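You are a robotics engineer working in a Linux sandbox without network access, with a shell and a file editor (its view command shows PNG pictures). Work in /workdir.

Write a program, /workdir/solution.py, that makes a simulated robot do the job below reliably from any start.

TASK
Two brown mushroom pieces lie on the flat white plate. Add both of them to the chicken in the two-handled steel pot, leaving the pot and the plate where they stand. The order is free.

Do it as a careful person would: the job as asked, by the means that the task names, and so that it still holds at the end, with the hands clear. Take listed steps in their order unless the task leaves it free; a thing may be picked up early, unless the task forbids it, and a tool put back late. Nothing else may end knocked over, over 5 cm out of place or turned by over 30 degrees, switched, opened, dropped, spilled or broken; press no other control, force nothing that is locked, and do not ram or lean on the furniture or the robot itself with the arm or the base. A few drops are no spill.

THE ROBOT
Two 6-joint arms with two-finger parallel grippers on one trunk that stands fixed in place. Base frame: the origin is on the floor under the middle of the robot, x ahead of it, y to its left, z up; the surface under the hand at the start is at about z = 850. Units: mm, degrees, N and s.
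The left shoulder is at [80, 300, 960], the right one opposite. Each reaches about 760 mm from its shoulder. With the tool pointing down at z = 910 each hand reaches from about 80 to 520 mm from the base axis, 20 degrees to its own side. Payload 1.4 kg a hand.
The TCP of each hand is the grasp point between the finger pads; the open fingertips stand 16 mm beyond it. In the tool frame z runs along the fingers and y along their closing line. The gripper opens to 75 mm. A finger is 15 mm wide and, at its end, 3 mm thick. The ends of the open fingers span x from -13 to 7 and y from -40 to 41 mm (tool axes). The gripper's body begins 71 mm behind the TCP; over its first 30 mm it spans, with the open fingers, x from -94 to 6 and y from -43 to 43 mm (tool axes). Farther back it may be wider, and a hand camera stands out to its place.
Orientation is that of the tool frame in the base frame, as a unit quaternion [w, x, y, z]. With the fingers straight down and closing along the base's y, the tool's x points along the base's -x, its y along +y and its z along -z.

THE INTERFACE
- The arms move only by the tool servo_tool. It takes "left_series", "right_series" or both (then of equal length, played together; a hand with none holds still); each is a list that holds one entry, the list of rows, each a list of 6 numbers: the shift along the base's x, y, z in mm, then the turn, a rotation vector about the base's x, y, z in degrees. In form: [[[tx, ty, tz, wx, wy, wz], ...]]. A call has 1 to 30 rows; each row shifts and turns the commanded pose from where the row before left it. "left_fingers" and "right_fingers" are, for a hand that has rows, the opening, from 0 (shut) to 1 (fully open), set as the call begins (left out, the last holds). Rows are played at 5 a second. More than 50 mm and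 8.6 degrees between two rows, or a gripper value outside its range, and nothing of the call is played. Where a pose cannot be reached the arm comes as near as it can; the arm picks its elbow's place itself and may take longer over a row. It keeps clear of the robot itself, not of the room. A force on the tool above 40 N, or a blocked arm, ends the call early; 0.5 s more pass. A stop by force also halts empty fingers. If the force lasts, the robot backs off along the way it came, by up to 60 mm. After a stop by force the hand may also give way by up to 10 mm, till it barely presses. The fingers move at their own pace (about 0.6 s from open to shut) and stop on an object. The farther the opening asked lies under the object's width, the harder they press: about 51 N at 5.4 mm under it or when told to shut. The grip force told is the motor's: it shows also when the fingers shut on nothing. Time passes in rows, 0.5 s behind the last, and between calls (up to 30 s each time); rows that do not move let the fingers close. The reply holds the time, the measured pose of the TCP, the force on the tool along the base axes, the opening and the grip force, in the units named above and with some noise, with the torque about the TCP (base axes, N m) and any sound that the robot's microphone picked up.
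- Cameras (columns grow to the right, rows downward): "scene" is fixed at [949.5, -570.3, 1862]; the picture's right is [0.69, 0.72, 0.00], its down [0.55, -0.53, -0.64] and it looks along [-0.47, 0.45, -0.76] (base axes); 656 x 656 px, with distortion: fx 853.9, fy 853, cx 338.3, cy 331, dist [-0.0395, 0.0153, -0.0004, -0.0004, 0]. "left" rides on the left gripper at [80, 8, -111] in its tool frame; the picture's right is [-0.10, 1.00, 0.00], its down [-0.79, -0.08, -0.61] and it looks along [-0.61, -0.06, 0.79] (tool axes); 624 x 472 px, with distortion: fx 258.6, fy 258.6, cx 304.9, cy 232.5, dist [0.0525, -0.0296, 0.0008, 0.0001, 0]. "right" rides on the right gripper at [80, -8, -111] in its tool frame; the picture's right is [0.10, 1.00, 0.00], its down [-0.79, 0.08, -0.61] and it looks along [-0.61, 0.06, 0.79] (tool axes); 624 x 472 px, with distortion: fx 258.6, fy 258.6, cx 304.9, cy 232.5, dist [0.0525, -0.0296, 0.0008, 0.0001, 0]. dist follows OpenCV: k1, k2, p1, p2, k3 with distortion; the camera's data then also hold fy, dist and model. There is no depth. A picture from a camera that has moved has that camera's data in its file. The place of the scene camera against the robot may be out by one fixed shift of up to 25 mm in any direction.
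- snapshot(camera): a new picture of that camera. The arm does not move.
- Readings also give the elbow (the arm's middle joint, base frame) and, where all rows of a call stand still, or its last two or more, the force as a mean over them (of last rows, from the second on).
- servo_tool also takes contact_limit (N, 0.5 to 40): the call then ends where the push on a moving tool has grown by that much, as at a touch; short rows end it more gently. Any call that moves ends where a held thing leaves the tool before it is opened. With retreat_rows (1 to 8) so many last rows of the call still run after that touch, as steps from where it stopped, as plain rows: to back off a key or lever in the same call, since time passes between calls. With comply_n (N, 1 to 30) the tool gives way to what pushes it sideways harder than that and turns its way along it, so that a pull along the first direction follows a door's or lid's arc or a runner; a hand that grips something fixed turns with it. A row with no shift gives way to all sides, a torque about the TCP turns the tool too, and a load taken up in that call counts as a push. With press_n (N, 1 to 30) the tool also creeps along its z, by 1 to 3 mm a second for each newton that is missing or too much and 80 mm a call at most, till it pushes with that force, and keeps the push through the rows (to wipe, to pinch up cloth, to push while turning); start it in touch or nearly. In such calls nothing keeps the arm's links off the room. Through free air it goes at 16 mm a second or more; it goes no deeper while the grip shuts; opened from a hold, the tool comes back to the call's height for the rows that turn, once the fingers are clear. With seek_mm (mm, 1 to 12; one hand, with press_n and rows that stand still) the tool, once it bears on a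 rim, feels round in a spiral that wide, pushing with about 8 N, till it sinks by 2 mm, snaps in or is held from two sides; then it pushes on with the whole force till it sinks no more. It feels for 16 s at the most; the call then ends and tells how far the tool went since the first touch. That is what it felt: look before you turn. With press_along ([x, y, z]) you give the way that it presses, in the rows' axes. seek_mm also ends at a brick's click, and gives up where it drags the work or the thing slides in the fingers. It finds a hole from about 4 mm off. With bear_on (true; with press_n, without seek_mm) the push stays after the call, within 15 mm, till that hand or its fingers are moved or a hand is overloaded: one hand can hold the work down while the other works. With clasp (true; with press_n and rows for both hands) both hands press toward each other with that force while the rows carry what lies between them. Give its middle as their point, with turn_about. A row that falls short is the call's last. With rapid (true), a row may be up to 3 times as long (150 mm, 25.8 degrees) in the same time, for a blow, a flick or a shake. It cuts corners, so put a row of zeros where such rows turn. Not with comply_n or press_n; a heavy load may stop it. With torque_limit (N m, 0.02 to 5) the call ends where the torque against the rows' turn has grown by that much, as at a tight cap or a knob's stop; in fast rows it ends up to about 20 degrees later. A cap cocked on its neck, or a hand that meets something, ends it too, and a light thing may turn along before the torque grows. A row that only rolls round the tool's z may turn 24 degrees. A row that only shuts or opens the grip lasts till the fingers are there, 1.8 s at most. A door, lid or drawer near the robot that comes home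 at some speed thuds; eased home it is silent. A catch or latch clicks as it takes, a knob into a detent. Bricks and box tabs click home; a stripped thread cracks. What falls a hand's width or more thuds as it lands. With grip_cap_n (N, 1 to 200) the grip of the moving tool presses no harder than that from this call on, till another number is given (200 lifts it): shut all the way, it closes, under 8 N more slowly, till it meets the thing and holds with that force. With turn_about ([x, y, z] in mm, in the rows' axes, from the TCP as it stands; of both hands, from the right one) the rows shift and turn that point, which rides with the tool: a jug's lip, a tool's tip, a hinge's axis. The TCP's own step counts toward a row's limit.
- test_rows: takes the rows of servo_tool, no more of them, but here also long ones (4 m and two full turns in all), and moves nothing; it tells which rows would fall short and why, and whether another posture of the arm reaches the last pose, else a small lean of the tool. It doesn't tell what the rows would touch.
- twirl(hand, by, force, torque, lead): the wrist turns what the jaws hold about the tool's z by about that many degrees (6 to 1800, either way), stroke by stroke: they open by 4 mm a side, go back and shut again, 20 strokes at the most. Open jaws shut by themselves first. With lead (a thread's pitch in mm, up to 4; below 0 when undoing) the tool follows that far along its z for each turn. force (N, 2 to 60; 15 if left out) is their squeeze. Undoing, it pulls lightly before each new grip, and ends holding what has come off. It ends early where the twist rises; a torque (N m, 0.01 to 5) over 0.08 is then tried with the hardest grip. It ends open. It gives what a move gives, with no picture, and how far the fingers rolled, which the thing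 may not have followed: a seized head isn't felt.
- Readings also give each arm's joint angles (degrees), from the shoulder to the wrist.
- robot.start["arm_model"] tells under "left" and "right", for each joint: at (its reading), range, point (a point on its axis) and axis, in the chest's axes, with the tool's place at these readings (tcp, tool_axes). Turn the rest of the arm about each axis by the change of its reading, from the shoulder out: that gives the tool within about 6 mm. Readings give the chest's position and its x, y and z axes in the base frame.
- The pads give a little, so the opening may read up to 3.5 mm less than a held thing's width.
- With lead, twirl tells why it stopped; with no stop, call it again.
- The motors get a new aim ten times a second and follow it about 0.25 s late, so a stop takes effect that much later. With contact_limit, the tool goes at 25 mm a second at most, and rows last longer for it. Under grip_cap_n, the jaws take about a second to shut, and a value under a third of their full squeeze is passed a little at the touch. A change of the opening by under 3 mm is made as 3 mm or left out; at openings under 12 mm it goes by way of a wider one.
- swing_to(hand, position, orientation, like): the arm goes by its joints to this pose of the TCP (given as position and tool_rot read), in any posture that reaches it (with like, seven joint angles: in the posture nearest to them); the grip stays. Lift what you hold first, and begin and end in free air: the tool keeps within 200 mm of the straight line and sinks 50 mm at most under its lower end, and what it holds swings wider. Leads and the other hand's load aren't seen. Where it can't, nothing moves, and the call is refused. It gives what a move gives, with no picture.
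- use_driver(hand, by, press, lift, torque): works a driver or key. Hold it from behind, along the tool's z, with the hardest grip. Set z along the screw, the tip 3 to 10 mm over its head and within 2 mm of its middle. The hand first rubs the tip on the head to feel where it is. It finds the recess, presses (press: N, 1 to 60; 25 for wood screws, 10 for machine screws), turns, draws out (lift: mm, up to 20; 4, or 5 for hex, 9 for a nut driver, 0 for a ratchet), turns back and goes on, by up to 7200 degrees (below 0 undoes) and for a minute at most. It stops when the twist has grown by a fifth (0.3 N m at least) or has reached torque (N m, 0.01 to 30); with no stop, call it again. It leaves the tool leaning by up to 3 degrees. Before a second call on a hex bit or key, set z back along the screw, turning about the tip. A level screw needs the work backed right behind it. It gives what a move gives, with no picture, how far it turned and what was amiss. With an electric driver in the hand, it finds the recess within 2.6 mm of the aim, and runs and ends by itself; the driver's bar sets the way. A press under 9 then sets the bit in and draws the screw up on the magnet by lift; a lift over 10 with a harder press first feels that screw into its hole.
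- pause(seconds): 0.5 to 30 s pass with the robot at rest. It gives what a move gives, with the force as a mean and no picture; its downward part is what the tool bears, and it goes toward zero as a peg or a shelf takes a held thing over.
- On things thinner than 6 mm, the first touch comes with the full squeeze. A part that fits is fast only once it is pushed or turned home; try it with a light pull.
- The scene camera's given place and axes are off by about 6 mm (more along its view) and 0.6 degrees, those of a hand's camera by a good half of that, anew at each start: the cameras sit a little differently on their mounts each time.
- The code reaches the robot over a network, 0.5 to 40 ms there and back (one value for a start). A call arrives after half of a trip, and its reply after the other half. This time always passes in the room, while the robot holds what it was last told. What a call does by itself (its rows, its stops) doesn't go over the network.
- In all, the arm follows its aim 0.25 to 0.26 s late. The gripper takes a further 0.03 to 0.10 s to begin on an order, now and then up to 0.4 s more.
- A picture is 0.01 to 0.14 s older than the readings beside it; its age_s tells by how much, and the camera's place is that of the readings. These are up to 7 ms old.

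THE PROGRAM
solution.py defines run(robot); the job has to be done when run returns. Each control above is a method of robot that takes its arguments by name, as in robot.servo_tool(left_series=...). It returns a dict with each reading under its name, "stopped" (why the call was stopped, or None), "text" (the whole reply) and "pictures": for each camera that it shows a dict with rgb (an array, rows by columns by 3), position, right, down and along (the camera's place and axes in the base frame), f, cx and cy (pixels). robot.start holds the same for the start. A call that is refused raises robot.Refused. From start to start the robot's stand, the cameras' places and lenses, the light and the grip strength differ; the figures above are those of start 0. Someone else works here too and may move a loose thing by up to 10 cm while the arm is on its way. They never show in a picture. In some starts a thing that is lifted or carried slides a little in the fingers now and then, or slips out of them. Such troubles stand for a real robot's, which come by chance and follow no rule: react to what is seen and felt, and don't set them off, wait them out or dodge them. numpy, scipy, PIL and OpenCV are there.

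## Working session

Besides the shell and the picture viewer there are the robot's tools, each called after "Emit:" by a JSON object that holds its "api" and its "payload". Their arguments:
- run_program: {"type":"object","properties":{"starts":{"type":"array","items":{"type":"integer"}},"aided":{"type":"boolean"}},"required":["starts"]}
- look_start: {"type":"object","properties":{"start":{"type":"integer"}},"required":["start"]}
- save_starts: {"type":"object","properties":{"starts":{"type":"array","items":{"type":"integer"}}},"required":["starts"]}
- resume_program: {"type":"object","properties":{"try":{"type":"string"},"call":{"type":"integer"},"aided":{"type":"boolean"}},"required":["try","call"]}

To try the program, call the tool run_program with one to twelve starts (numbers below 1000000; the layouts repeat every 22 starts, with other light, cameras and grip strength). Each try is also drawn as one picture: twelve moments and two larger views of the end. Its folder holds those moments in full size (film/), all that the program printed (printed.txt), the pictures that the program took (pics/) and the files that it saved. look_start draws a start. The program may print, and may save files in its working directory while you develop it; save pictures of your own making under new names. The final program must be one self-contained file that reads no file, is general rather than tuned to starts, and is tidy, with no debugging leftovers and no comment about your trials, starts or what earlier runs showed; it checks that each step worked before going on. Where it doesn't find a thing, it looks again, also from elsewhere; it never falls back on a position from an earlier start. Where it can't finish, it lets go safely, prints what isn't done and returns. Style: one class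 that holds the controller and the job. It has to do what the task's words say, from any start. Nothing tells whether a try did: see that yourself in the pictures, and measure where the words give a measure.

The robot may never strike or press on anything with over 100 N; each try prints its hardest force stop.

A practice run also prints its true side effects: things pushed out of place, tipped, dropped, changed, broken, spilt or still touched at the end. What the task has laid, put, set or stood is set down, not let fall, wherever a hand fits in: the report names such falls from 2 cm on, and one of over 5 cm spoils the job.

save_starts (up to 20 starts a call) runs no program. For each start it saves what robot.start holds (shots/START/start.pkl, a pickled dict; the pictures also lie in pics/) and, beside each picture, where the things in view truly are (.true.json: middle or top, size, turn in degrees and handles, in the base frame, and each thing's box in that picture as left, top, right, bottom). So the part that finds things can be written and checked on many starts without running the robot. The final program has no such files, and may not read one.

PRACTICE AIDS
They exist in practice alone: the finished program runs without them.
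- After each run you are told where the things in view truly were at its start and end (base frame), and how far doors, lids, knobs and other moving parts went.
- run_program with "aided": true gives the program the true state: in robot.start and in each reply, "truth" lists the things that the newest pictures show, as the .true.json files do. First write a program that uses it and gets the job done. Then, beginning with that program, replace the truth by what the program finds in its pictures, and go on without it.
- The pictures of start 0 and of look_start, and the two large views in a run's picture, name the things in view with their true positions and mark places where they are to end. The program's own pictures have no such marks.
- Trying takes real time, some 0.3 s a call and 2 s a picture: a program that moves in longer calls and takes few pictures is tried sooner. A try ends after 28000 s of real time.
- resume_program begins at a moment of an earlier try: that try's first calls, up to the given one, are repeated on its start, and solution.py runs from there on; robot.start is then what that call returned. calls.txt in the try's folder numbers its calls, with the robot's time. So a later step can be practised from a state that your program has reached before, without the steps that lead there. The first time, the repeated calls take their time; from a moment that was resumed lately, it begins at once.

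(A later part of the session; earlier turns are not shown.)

Emit:
{"api": "run_program", "payload": {"starts": [150,251,352,453,554,655,756,857,958,1059]}}

```text
start 150: the program ran to its end; ended at 260 s after 214 calls; force stops 0; side effects: none; picture: runs/042_start150/film.png
truly, at the start (base frame, mm): mushroom piece middle [471.0, 149.0, 863.0], turned -90.0 degrees; pot top [610.0, -130.0, 854.0], turned -90.0 degrees; mushroom piece middle [468.0, 90.0, 862.0], turned -90.0 degrees; side plate middle [470.0, 120.0, 860.0], turned -90.0 degrees; chicken piece middle [538.0, -167.0, 908.0], turned -98.0 degrees; chicken piece middle [573.0, -193.0, 904.0], turned -151.0 degrees; chicken piece middle [551.0, -152.0, 866.0], turned -69.0 degrees; chicken piece middle [584.0, -191.0, 865.0], turned -24.0 degrees; chicken piece middle [561.0, -141.0, 897.0], turned -84.0 degrees; chicken piece middle [597.0, -161.0, 890.0], turned -140.0 degrees; chicken piece middle [535.0, -94.0, 892.0], turned -123.0 degrees; chicken piece middle [549.0, -104.0, 869.0], turned -114.0 degrees; ginger slice middle [588.0, -128.0, 889.0], turned -93.0 degrees; chicken piece middle [639.0, -200.0, 892.0], turned -156.0 degrees; chicken piece middle [634.0, -191.0, 866.0], turned 20.0 degrees; chicken piece middle [575.0, -104.0, 896.0], turned -60.0 degrees
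truly, at the end (base frame, mm): mushroom piece middle [588.0, -98.0, 912.0], turned -154.0 degrees; pot top [610.0, -130.0, 854.0], turned -90.0 degrees; mushroom piece middle [604.0, -161.0, 915.0], turned -83.0 degrees; chicken piece middle [538.0, -167.0, 906.0], turned -95.0 degrees; chicken piece middle [535.0, -94.0, 892.0], turned -124.0 degrees; chicken piece middle [561.0, -141.0, 897.0], turned -84.0 degrees; chicken piece middle [548.0, -104.0, 869.0], turned -114.0 degrees; chicken piece middle [551.0, -152.0, 866.0], turned -69.0 degrees; chicken piece middle [565.0, -76.0, 892.0], turned -133.0 degrees; chicken piece middle [575.0, -103.0, 895.0], turned -61.0 degrees; chicken piece middle [573.0, -193.0, 904.0], turned -151.0 degrees; ginger slice middle [590.0, -135.0, 879.0], turned -91.0 degrees; chicken piece middle [595.0, -68.0, 896.0], turned -68.0 degrees; chicken piece middle [597.0, -162.0, 890.0], turned -140.0 degrees; chicken piece middle [586.0, -70.0, 869.0], turned -162.0 degrees; chicken piece middle [592.0, -114.0, 869.0], turned -128.0 degrees
Both mushroom pieces are in the pot.

start 251: the program ran to its end; ended at 272 s after 217 calls; force stops 0; side effects: none; picture: runs/042_start251/film.png
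truly, at the start (base frame, mm): mushroom piece middle [421.0, 149.0, 863.0], turned -90.0 degrees; mushroom piece middle [418.0, 90.0, 862.0], turned -90.0 degrees; chicken piece middle [488.0, -167.0, 908.0], turned -98.0 degrees; chicken piece middle [523.0, -193.0, 904.0], turned -151.0 degrees; chicken piece middle [534.0, -191.0, 865.0], turned -24.0 degrees; side plate middle [420.0, 120.0, 860.0], turned -90.0 degrees; chicken piece middle [501.0, -152.0, 866.0], turned -69.0 degrees; chicken piece middle [511.0, -141.0, 897.0], turned -84.0 degrees; chicken piece middle [547.0, -161.0, 890.0], turned -140.0 degrees; chicken piece middle [589.0, -200.0, 892.0], turned -156.0 degrees; chicken piece middle [584.0, -191.0, 866.0], turned 20.0 degrees; chicken piece middle [499.0, -104.0, 869.0], turned -114.0 degrees; ginger slice middle [538.0, -128.0, 889.0], turned -93.0 degrees; chicken piece middle [485.0, -94.0, 892.0], turned -123.0 degrees; ginger slice middle [561.0, -138.0, 903.0], turned -1.0 degrees; steel pot middle [560.0, -130.0, 901.0], turned -90.0 degrees
truly, at the end (base frame, mm): mushroom piece middle [552.0, -163.0, 914.0], turned -160.0 degrees; mushroom piece middle [535.0, -127.0, 909.0], turned -73.0 degrees; chicken piece middle [485.0, -94.0, 892.0], turned -124.0 degrees; chicken piece middle [488.0, -167.0, 906.0], turned -95.0 degrees; chicken piece middle [511.0, -141.0, 897.0], turned -83.0 degrees; chicken piece middle [499.0, -104.0, 869.0], turned -114.0 degrees; chicken piece middle [515.0, -75.0, 892.0], turned -133.0 degrees; chicken piece middle [525.0, -102.0, 895.0], turned -61.0 degrees; chicken piece middle [501.0, -152.0, 866.0], turned -69.0 degrees; chicken piece middle [523.0, -193.0, 904.0], turned -151.0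 degrees; chicken piece middle [545.0, -68.0, 896.0], turned -68.0 degrees; ginger slice middle [540.0, -135.0, 879.0], turned -91.0 degrees; chicken piece middle [535.0, -70.0, 869.0], turned -162.0 degrees; chicken piece middle [547.0, -162.0, 890.0], turned -140.0 degrees; ginger slice middle [561.0, -138.0, 903.0], turned -1.0 degrees; chicken piece middle [565.0, -83.0, 909.0], turned -98.0 degrees
Both mushroom pieces are in the pot.

start 352: the program ran to its end; ended at 258 s after 208 calls; force stops 0; side effects: none; picture: runs/042_start352/film.png
truly, at the start (base frame, mm): mushroom piece middle [421.0, 149.0, 863.0], turned -90.0 degrees; mushroom piece middle [418.0, 90.0, 862.0], turned -90.0 degrees; chicken piece middle [488.0, -167.0, 908.0], turned -98.0 degrees; chicken piece middle [523.0, -193.0, 904.0], turned -151.0 degrees; side plate middle [420.0, 120.0, 860.0], turned -90.0 degrees; chicken piece middle [511.0, -141.0, 897.0], turned -84.0 degrees; chicken piece middle [547.0, -161.0, 890.0], turned -140.0 degrees; chicken piece middle [499.0, -104.0, 869.0], turned -114.0 degrees; chicken piece middle [485.0, -94.0, 892.0], turned -123.0 degrees; ginger slice middle [538.0, -128.0, 889.0], turned -93.0 degrees; ginger slice middle [561.0, -138.0, 903.0], turned -1.0 degrees; chicken piece middle [542.0, -114.0, 869.0], turned -128.0 degrees; steel pot middle [560.0, -130.0, 901.0], turned -90.0 degrees; chicken piece middle [525.0, -104.0, 896.0], turned -60.0 degrees; chicken piece middle [574.0, -140.0, 869.0], turned 51.0 degrees; chicken piece middle [590.0, -155.0, 880.0], turned -133.0 degrees
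truly, at the end (base frame, mm): mushroom piece middle [552.0, -162.0, 914.0], turned -159.0 degrees; mushroom piece middle [518.0, -123.0, 909.0], turned -83.0 degrees; chicken piece middle [485.0, -94.0, 892.0], turned -123.0 degrees; chicken piece middle [488.0, -167.0, 907.0], turned -95.0 degrees; chicken piece middle [511.0, -141.0, 897.0], turned -84.0 degrees; chicken piece middle [499.0, -104.0, 869.0], turned -114.0 degrees; chicken piece middle [516.0, -76.0, 892.0], turned -133.0 degrees; chicken piece middle [525.0, -103.0, 896.0], turned -60.0 degrees; chicken piece middle [523.0, -193.0, 904.0], turned -151.0 degrees; ginger slice middle [538.0, -128.0, 888.0], turned -94.0 degrees; chicken piece middle [545.0, -68.0, 896.0], turned -69.0 degrees; chicken piece middle [536.0, -70.0, 869.0], turned -162.0 degrees; chicken piece middle [547.0, -162.0, 890.0], turned -140.0 degrees; chicken piece middle [542.0, -114.0, 869.0], turned -128.0 degrees; ginger slice middle [561.0, -138.0, 903.0], turned -1.0 degrees; chicken piece middle [565.0, -83.0, 910.0], turned -97.0 degrees
Both mushroom pieces are in the pot.

start 453: the program ran to its end; ended at 277 s after 228 calls; force stops 0; side effects: none; picture: runs/042_start453/film.png
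truly, at the start (base frame, mm): mushroom piece middle [471.0, 99.0, 863.0], turned -90.0 degrees; pot top [610.0, -180.0, 854.0], turned -90.0 degrees; mushroom piece middle [468.0, 40.0, 862.0], turned -90.0 degrees; chicken piece middle [538.0, -217.0, 908.0], turned -98.0 degrees; chicken piece middle [573.0, -243.0, 904.0], turned -151.0 degrees; chicken piece middle [584.0, -241.0, 865.0], turned -24.0 degrees; chicken piece middle [561.0, -191.0, 897.0], turned -84.0 degrees; chicken piece middle [535.0, -144.0, 892.0], turned -123.0 degrees; chicken piece middle [549.0, -154.0, 869.0], turned -114.0 degrees; chicken piece middle [597.0, -211.0, 890.0], turned -140.0 degrees; ginger slice middle [588.0, -178.0, 889.0], turned -93.0 degrees; chicken piece middle [575.0, -154.0, 896.0], turned -60.0 degrees; chicken piece middle [592.0, -164.0, 869.0], turned -128.0 degrees; side plate middle [470.0, 70.0, 860.0], turned -90.0 degrees; ginger slice middle [611.0, -188.0, 903.0], turned -1.0 degrees; chicken piece middle [566.0, -126.0, 892.0], turned -133.0 degrees
truly, at the end (base frame, mm): mushroom piece middle [590.0, -146.0, 912.0], turned -159.0 degrees; pot top [610.0, -180.0, 854.0], turned -90.0 degrees; mushroom piece middle [607.0, -211.0, 915.0], turned -88.0 degrees; chicken piece middle [535.0, -144.0, 892.0], turned -124.0 degrees; chicken piece middle [538.0, -217.0, 906.0], turned -95.0 degrees; chicken piece middle [549.0, -154.0, 869.0], turned -114.0 degrees; chicken piece middle [561.0, -191.0, 897.0], turned -84.0 degrees; chicken piece middle [565.0, -126.0, 892.0], turned -133.0 degrees; chicken piece middle [575.0, -153.0, 895.0], turned -60.0 degrees; chicken piece middle [573.0, -243.0, 904.0], turned -151.0 degrees; ginger slice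 middle [588.0, -179.0, 886.0], turned -95.0 degrees; chicken piece middle [595.0, -118.0, 896.0], turned -69.0 degrees; chicken piece middle [585.0, -120.0, 869.0], turned -162.0 degrees; chicken piece middle [592.0, -164.0, 869.0], turned -128.0 degrees; chicken piece middle [597.0, -212.0, 890.0], turned -140.0 degrees; ginger slice middle [611.0, -188.0, 903.0], turned 0.0 degrees
Both mushroom pieces are in the pot.

start 554: the program ran to its end; ended at 285 s after 230 calls; force stops 0; side effects: none; picture: runs/042_start554/film.png
truly, at the start (base frame, mm): mushroom piece middle [471.0, 99.0, 863.0], turned -90.0 degrees; pot top [610.0, -180.0, 854.0], turned -90.0 degrees; mushroom piece middle [468.0, 40.0, 862.0], turned -90.0 degrees; chicken piece middle [538.0, -217.0, 908.0], turned -98.0 degrees; chicken piece middle [551.0, -202.0, 866.0], turned -69.0 degrees; chicken piece middle [573.0, -243.0, 904.0], turned -151.0 degrees; chicken piece middle [584.0, -241.0, 865.0], turned -24.0 degrees; chicken piece middle [561.0, -191.0, 897.0], turned -84.0 degrees; chicken piece middle [535.0, -144.0, 892.0], turned -123.0 degrees; chicken piece middle [549.0, -154.0, 869.0], turned -114.0 degrees; chicken piece middle [597.0, -211.0, 890.0], turned -140.0 degrees; ginger slice middle [588.0, -178.0, 889.0], turned -93.0 degrees; chicken piece middle [575.0, -154.0, 896.0], turned -60.0 degrees; chicken piece middle [592.0, -164.0, 869.0], turned -128.0 degrees; ginger slice middle [611.0, -188.0, 903.0], turned -1.0 degrees; chicken piece middle [566.0, -126.0, 892.0], turned -133.0 degrees
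truly, at the end (base frame, mm): mushroom piece middle [584.0, -148.0, 912.0], turned -165.0 degrees; pot top [610.0, -180.0, 854.0], turned -90.0 degrees; mushroom piece middle [603.0, -211.0, 915.0], turned -84.0 degrees; chicken piece middle [535.0, -144.0, 892.0], turned -124.0 degrees; chicken piece middle [538.0, -217.0, 906.0], turned -95.0 degrees; chicken piece middle [549.0, -154.0, 869.0], turned -114.0 degrees; chicken piece middle [561.0, -191.0, 897.0], turned -84.0 degrees; chicken piece middle [566.0, -126.0, 892.0], turned -133.0 degrees; chicken piece middle [551.0, -202.0, 866.0], turned -69.0 degrees; chicken piece middle [575.0, -153.0, 895.0], turned -60.0 degrees; chicken piece middle [573.0, -243.0, 903.0], turned -151.0 degrees; ginger slice middle [588.0, -179.0, 886.0], turned -95.0 degrees; chicken piece middle [595.0, -118.0, 896.0], turned -68.0 degrees; chicken piece middle [586.0, -120.0, 869.0], turned -162.0 degrees; chicken piece middle [592.0, -164.0, 869.0], turned -128.0 degrees; chicken piece middle [597.0, -212.0, 890.0], turned -140.0 degrees
Both mushroom pieces are in the pot.

start 655: the program ran to its end; ended at 281 s after 238 calls; force stops 0; side effects: none; picture: runs/042_start655/film.png
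truly, at the start (base frame, mm): mushroom piece middle [471.0, 149.0, 863.0], turned -90.0 degrees; pot top [610.0, -130.0, 854.0], turned -90.0 degrees; mushroom piece middle [468.0, 90.0, 862.0], turned -90.0 degrees; chicken piece middle [538.0, -167.0, 908.0], turned -98.0 degrees; side plate middle [470.0, 120.0, 860.0], turned -90.0 degrees; chicken piece middle [573.0, -193.0, 904.0], turned -151.0 degrees; chicken piece middle [561.0, -141.0, 897.0], turned -84.0 degrees; chicken piece middle [597.0, -161.0, 890.0], turned -140.0 degrees; chicken piece middle [535.0, -94.0, 892.0], turned -123.0 degrees; chicken piece middle [549.0, -104.0, 869.0], turned -114.0 degrees; ginger slice middle [588.0, -128.0, 889.0], turned -93.0 degrees; chicken piece middle [575.0, -104.0, 896.0], turned -60.0 degrees; chicken piece middle [592.0, -114.0, 869.0], turned -128.0 degrees; ginger slice middle [611.0, -138.0, 903.0], turned -1.0 degrees; steel pot middle [610.0, -130.0, 901.0], turned -90.0 degrees; chicken piece middle [624.0, -140.0, 869.0], turned 51.0 degrees
truly, at the end (base frame, mm): mushroom piece middle [598.0, -150.0, 914.0], turned -161.0 degrees; pot top [610.0, -130.0, 854.0], turned -90.0 degrees; mushroom piece middle [568.0, -122.0, 909.0], turned -87.0 degrees; chicken piece middle [538.0, -167.0, 906.0], turned -95.0 degrees; chicken piece middle [535.0, -94.0, 892.0], turned -124.0 degrees; chicken piece middle [561.0, -141.0, 897.0], turned -84.0 degrees; chicken piece middle [549.0, -104.0, 869.0], turned -114.0 degrees; chicken piece middle [565.0, -76.0, 892.0], turned -133.0 degrees; chicken piece middle [575.0, -103.0, 895.0], turned -60.0 degrees; chicken piece middle [573.0, -193.0, 904.0], turned -151.0 degrees; chicken piece middle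 [595.0, -68.0, 896.0], turned -68.0 degrees; chicken piece middle [597.0, -162.0, 890.0], turned -140.0 degrees; chicken piece middle [586.0, -70.0, 869.0], turned -162.0 degrees; chicken piece middle [592.0, -114.0, 869.0], turned -128.0 degrees; ginger slice middle [611.0, -138.0, 903.0], turned -1.0 degrees; steel pot middle [610.0, -130.0, 901.0], turned -90.0 degrees
Both mushroom pieces are in the pot.

start 756: the program ran to its end; ended at 291 s after 243 calls; force stops 0; side effects: none; picture: runs/042_start756/film.png
truly, at the start (base frame, mm): mushroom piece middle [471.0, 149.0, 863.0], turned -90.0 degrees; mushroom piece middle [468.0, 90.0, 862.0], turned -90.0 degrees; side plate middle [470.0, 120.0, 860.0], turned -90.0 degrees; chicken piece middle [538.0, -167.0, 908.0], turned -98.0 degrees; chicken piece middle [573.0, -193.0, 904.0], turned -151.0 degrees; chicken piece middle [551.0, -152.0, 866.0], turned -69.0 degrees; chicken piece middle [584.0, -191.0, 865.0], turned -24.0 degrees; chicken piece middle [561.0, -141.0, 897.0], turned -84.0 degrees; chicken piece middle [597.0, -161.0, 890.0], turned -140.0 degrees; chicken piece middle [535.0, -94.0, 892.0], turned -123.0 degrees; chicken piece middle [549.0, -104.0, 869.0], turned -114.0 degrees; ginger slice middle [588.0, -128.0, 889.0], turned -93.0 degrees; chicken piece middle [639.0, -200.0, 892.0], turned -156.0 degrees; chicken piece middle [634.0, -191.0, 866.0], turned 20.0 degrees; chicken piece middle [575.0, -104.0, 896.0], turned -60.0 degrees; chicken piece middle [592.0, -114.0, 869.0], turned -128.0 degrees
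truly, at the end (base frame, mm): mushroom piece middle [560.0, -89.0, 906.0], turned -163.0 degrees; mushroom piece middle [599.0, -160.0, 915.0], turned -77.0 degrees; chicken piece middle [538.0, -167.0, 906.0], turned -95.0 degrees; chicken piece middle [535.0, -94.0, 892.0], turned -124.0 degrees; chicken piece middle [561.0, -141.0, 897.0], turned -84.0 degrees; chicken piece middle [549.0, -104.0, 869.0], turned -114.0 degrees; chicken piece middle [551.0, -152.0, 866.0], turned -69.0 degrees; chicken piece middle [566.0, -76.0, 892.0], turned -132.0 degrees; chicken piece middle [575.0, -103.0, 895.0], turned -60.0 degrees; chicken piece middle [573.0, -193.0, 903.0], turned -151.0 degrees; ginger slice middle [588.0, -128.0, 888.0], turned -95.0 degrees; chicken piece middle [597.0, -162.0, 890.0], turned -141.0 degrees; chicken piece middle [595.0, -68.0, 896.0], turned -68.0 degrees; chicken piece middle [592.0, -114.0, 869.0], turned -128.0 degrees; chicken piece middle [585.0, -70.0, 869.0], turned -162.0 degrees; chicken piece middle [584.0, -191.0, 865.0], turned -24.0 degrees
Both mushroom pieces are in the pot.

start 857: the program ran to its end; ended at 290 s after 247 calls; force stops 0; side effects: none; picture: runs/042_start857/film.png
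truly, at the start (base frame, mm): mushroom piece middle [471.0, 149.0, 863.0], turned -90.0 degrees; mushroom piece middle [468.0, 90.0, 862.0], turned -90.0 degrees; side plate middle [470.0, 120.0, 860.0], turned -90.0 degrees; chicken piece middle [538.0, -167.0, 908.0], turned -98.0 degrees; chicken piece middle [573.0, -193.0, 904.0], turned -151.0 degrees; chicken piece middle [561.0, -141.0, 897.0], turned -84.0 degrees; chicken piece middle [597.0, -161.0, 890.0], turned -140.0 degrees; chicken piece middle [549.0, -104.0, 869.0], turned -114.0 degrees; chicken piece middle [535.0, -94.0, 892.0], turned -123.0 degrees; ginger slice middle [588.0, -128.0, 889.0], turned -93.0 degrees; chicken piece middle [575.0, -104.0, 896.0], turned -60.0 degrees; chicken piece middle [592.0, -114.0, 869.0], turned -128.0 degrees; ginger slice middle [611.0, -138.0, 903.0], turned -1.0 degrees; steel pot middle [610.0, -130.0, 901.0], turned -90.0 degrees; chicken piece middle [624.0, -140.0, 869.0], turned 51.0 degrees; chicken piece middle [566.0, -76.0, 892.0], turned -133.0 degrees
truly, at the end (base frame, mm): mushroom piece middle [586.0, -94.0, 911.0], turned 175.0 degrees; mushroom piece middle [601.0, -161.0, 915.0], turned -73.0 degrees; chicken piece middle [538.0, -167.0, 906.0], turned -95.0 degrees; chicken piece middle [534.0, -94.0, 892.0], turned -128.0 degrees; chicken piece middle [561.0, -141.0, 897.0], turned -84.0 degrees; chicken piece middle [549.0, -104.0, 869.0], turned -114.0 degrees; chicken piece middle [563.0, -75.0, 892.0], turned -135.0 degrees; chicken piece middle [575.0, -100.0, 895.0], turned -61.0 degrees; chicken piece middle [573.0, -193.0, 903.0], turned -151.0 degrees; chicken piece middle [594.0, -69.0, 896.0], turned -65.0 degrees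; chicken piece middle [597.0, -162.0, 890.0], turned -140.0 degrees; chicken piece middle [592.0, -114.0, 869.0], turned -128.0 degrees; ginger slice middle [611.0, -138.0, 903.0], turned -1.0 degrees; steel pot middle [610.0, -130.0, 901.0], turned -90.0 degrees; chicken piece middle [615.0, -84.0, 909.0], turned -96.0 degrees; chicken piece middle [625.0, -120.0, 896.0], turned -16.0 degrees
Both mushroom pieces are in the pot.

start 958: the program ran to its end; ended at 269 s after 216 calls; force stops 0; side effects: none; picture: runs/042_start958/film.png
truly, at the start (base frame, mm): mushroom piece middle [421.0, 149.0, 863.0], turned -90.0 degrees; mushroom piece middle [418.0, 90.0, 862.0], turned -90.0 degrees; chicken piece middle [488.0, -167.0, 908.0], turned -98.0 degrees; chicken piece middle [523.0, -193.0, 904.0], turned -151.0 degrees; chicken piece middle [534.0, -191.0, 865.0], turned -24.0 degrees; chicken piece middle [501.0, -152.0, 866.0], turned -69.0 degrees; side plate middle [420.0, 120.0, 860.0], turned -90.0 degrees; chicken piece middle [511.0, -141.0, 897.0], turned -84.0 degrees; chicken piece middle [547.0, -161.0, 890.0], turned -140.0 degrees; chicken piece middle [589.0, -200.0, 892.0], turned -156.0 degrees; chicken piece middle [584.0, -191.0, 866.0], turned 20.0 degrees; chicken piece middle [499.0, -104.0, 869.0], turned -114.0 degrees; chicken piece middle [485.0, -94.0, 892.0], turned -123.0 degrees; ginger slice middle [538.0, -128.0, 889.0], turned -93.0 degrees; ginger slice middle [561.0, -138.0, 903.0], turned -1.0 degrees; chicken piece middle [542.0, -114.0, 869.0], turned -128.0 degrees
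truly, at the end (base frame, mm): mushroom piece middle [549.0, -162.0, 914.0], turned -163.0 degrees; mushroom piece middle [524.0, -126.0, 908.0], turned -71.0 degrees; chicken piece middle [485.0, -94.0, 892.0], turned -123.0 degrees; chicken piece middle [488.0, -167.0, 906.0], turned -95.0 degrees; chicken piece middle [511.0, -141.0, 897.0], turned -84.0 degrees; chicken piece middle [499.0, -104.0, 869.0], turned -114.0 degrees; chicken piece middle [515.0, -76.0, 892.0], turned -133.0 degrees; chicken piece middle [501.0, -152.0, 866.0], turned -69.0 degrees; chicken piece middle [525.0, -103.0, 895.0], turned -60.0 degrees; chicken piece middle [523.0, -193.0, 904.0], turned -151.0 degrees; ginger slice middle [538.0, -129.0, 886.0], turned -94.0 degrees; chicken piece middle [545.0, -68.0, 896.0], turned -69.0 degrees; chicken piece middle [536.0, -70.0, 869.0], turned -162.0 degrees; chicken piece middle [547.0, -161.0, 890.0], turned -140.0 degrees; ginger slice middle [561.0, -138.0, 903.0], turned -1.0 degrees; chicken piece middle [542.0, -114.0, 869.0], turned -128.0 degrees
Both mushroom pieces are in the pot.

start 1059: the program ran to its end; ended at 279 s after 227 calls; force stops 0; side effects: none; picture: runs/042_start1059/film.png
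truly, at the start (base frame, mm): mushroom piece middle [421.0, 149.0, 863.0], turned -90.0 degrees; mushroom piece middle [418.0, 90.0, 862.0], turned -90.0 degrees; chicken piece middle [488.0, -167.0, 908.0], turned -98.0 degrees; chicken piece middle [523.0, -193.0, 904.0], turned -151.0 degrees; chicken piece middle [534.0, -191.0, 865.0], turned -24.0 degrees; chicken piece middle [501.0, -152.0, 866.0], turned -69.0 degrees; side plate middle [420.0, 120.0, 860.0], turned -90.0 degrees; chicken piece middle [511.0, -141.0, 897.0], turned -84.0 degrees; chicken piece middle [547.0, -161.0, 890.0], turned -140.0 degrees; chicken piece middle [589.0, -200.0, 892.0], turned -156.0 degrees; chicken piece middle [584.0, -191.0, 866.0], turned 20.0 degrees; chicken piece middle [499.0, -104.0, 869.0], turned -114.0 degrees; chicken piece middle [485.0, -94.0, 892.0], turned -123.0 degrees; ginger slice middle [538.0, -128.0, 889.0], turned -93.0 degrees; ginger slice middle [561.0, -138.0, 903.0], turned -1.0 degrees; chicken piece middle [542.0, -114.0, 869.0], turned -128.0 degrees
truly, at the end (base frame, mm): mushroom piece middle [525.0, -123.0, 906.0], turned 175.0 degrees; mushroom piece middle [555.0, -161.0, 915.0], turned -83.0 degrees; chicken piece middle [485.0, -94.0, 892.0], turned -123.0 degrees; chicken piece middle [488.0, -167.0, 908.0], turned -98.0 degrees; chicken piece middle [511.0, -141.0, 897.0], turned -84.0 degrees; chicken piece middle [499.0, -104.0, 869.0], turned -114.0 degrees; chicken piece middle [516.0, -76.0, 892.0], turned -133.0 degrees; chicken piece middle [501.0, -152.0, 866.0], turned -69.0 degrees; chicken piece middle [526.0, -103.0, 896.0], turned -60.0 degrees; chicken piece middle [523.0, -193.0, 904.0], turned -151.0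 degrees; ginger slice middle [538.0, -128.0, 888.0], turned -94.0 degrees; chicken piece middle [545.0, -68.0, 896.0], turned -69.0 degrees; chicken piece middle [536.0, -70.0, 869.0], turned -162.0 degrees; chicken piece middle [547.0, -161.0, 890.0], turned -140.0 degrees; chicken piece middle [542.0, -114.0, 869.0], turned -128.0 degrees; ginger slice middle [561.0, -138.0, 903.0], turned -1.0 degrees
Both mushroom pieces are in the pot.
```

```bash
cd /workdir && cmp solution.py dev/job.py && cmp solution.py runs/042_start1059/solution.py && echo same; cat runs/042*/printed.txt | sort | uniq -c; python3 - <<'EOF'
from PIL import Image
import glob
ds=sorted(glob.glob('/workdir/runs/042_start*'),key=lambda d:int(d.split('start')[1]))
W=Image.new('RGB',(1600,640))
for i,d in enumerate(ds):
    W.paste(Image.open(d+'/film.png').crop((120,600,520,1000)).resize((320,320)),(320*(i%5),320*(i//5)))
W.save('/workdir/dev/ends_042.png')
EOF
```

```text
same
     10 Both mushroom pieces are in the pot.
```

View /workdir/dev/ends_042.png

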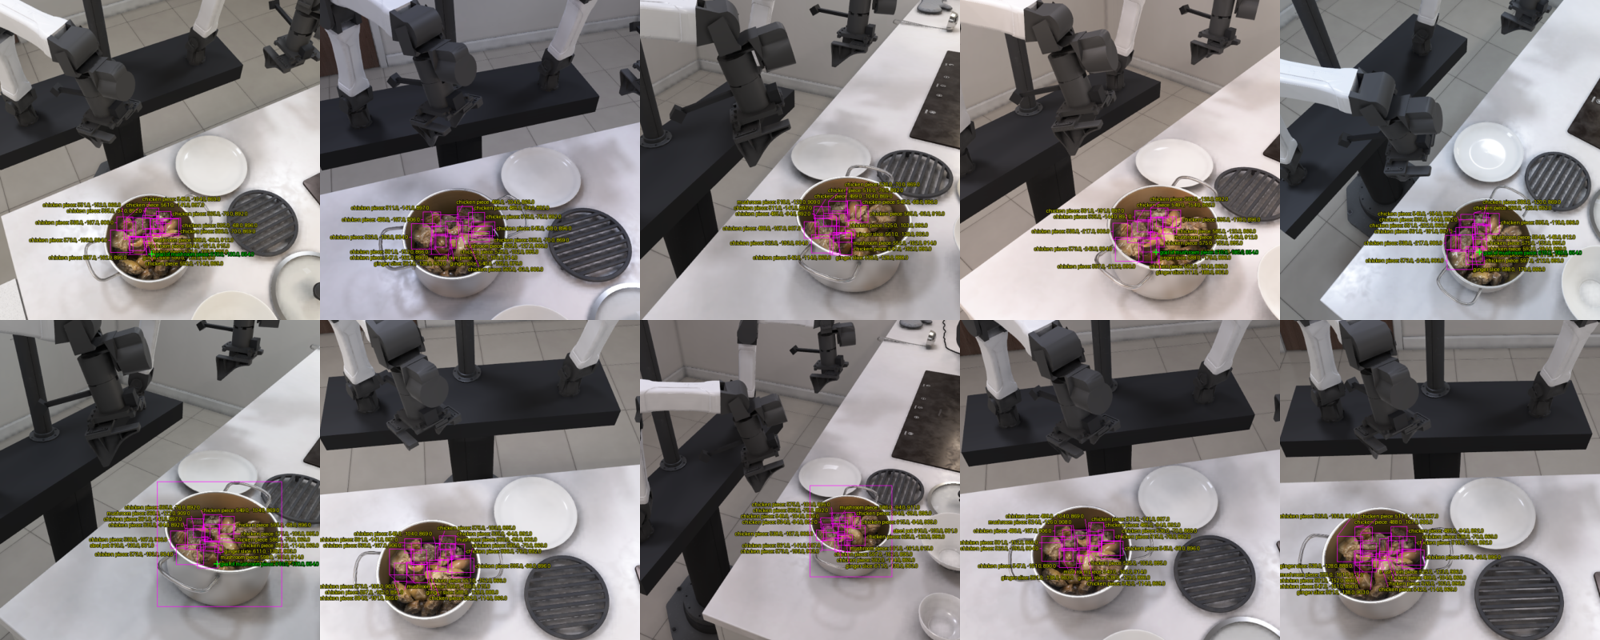

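```bash
cd /workdir && cmp solution.py dev/job.py && echo same_as_dev && python3 -c "import ast;ast.parse(open('solution.py').read());print('parses')" && wc -l solution.py && grep -nE "open\(|truth|np\.load|pickle|imwrite|imread" solution.py; ls -d */ | head -30; find . -path '*042*' -name 'solution.py' | head -3 | while read f; do cmp solution.py "$f" && echo "same as $f"; done
```

```text
same_as_dev
parses
894 solution.py
dev/
pics/
runs/
shots/
start0/
same as ./runs/042_start1059/solution.py
same as ./runs/042_start857/solution.py
same as ./runs/042_start251/solution.py
```

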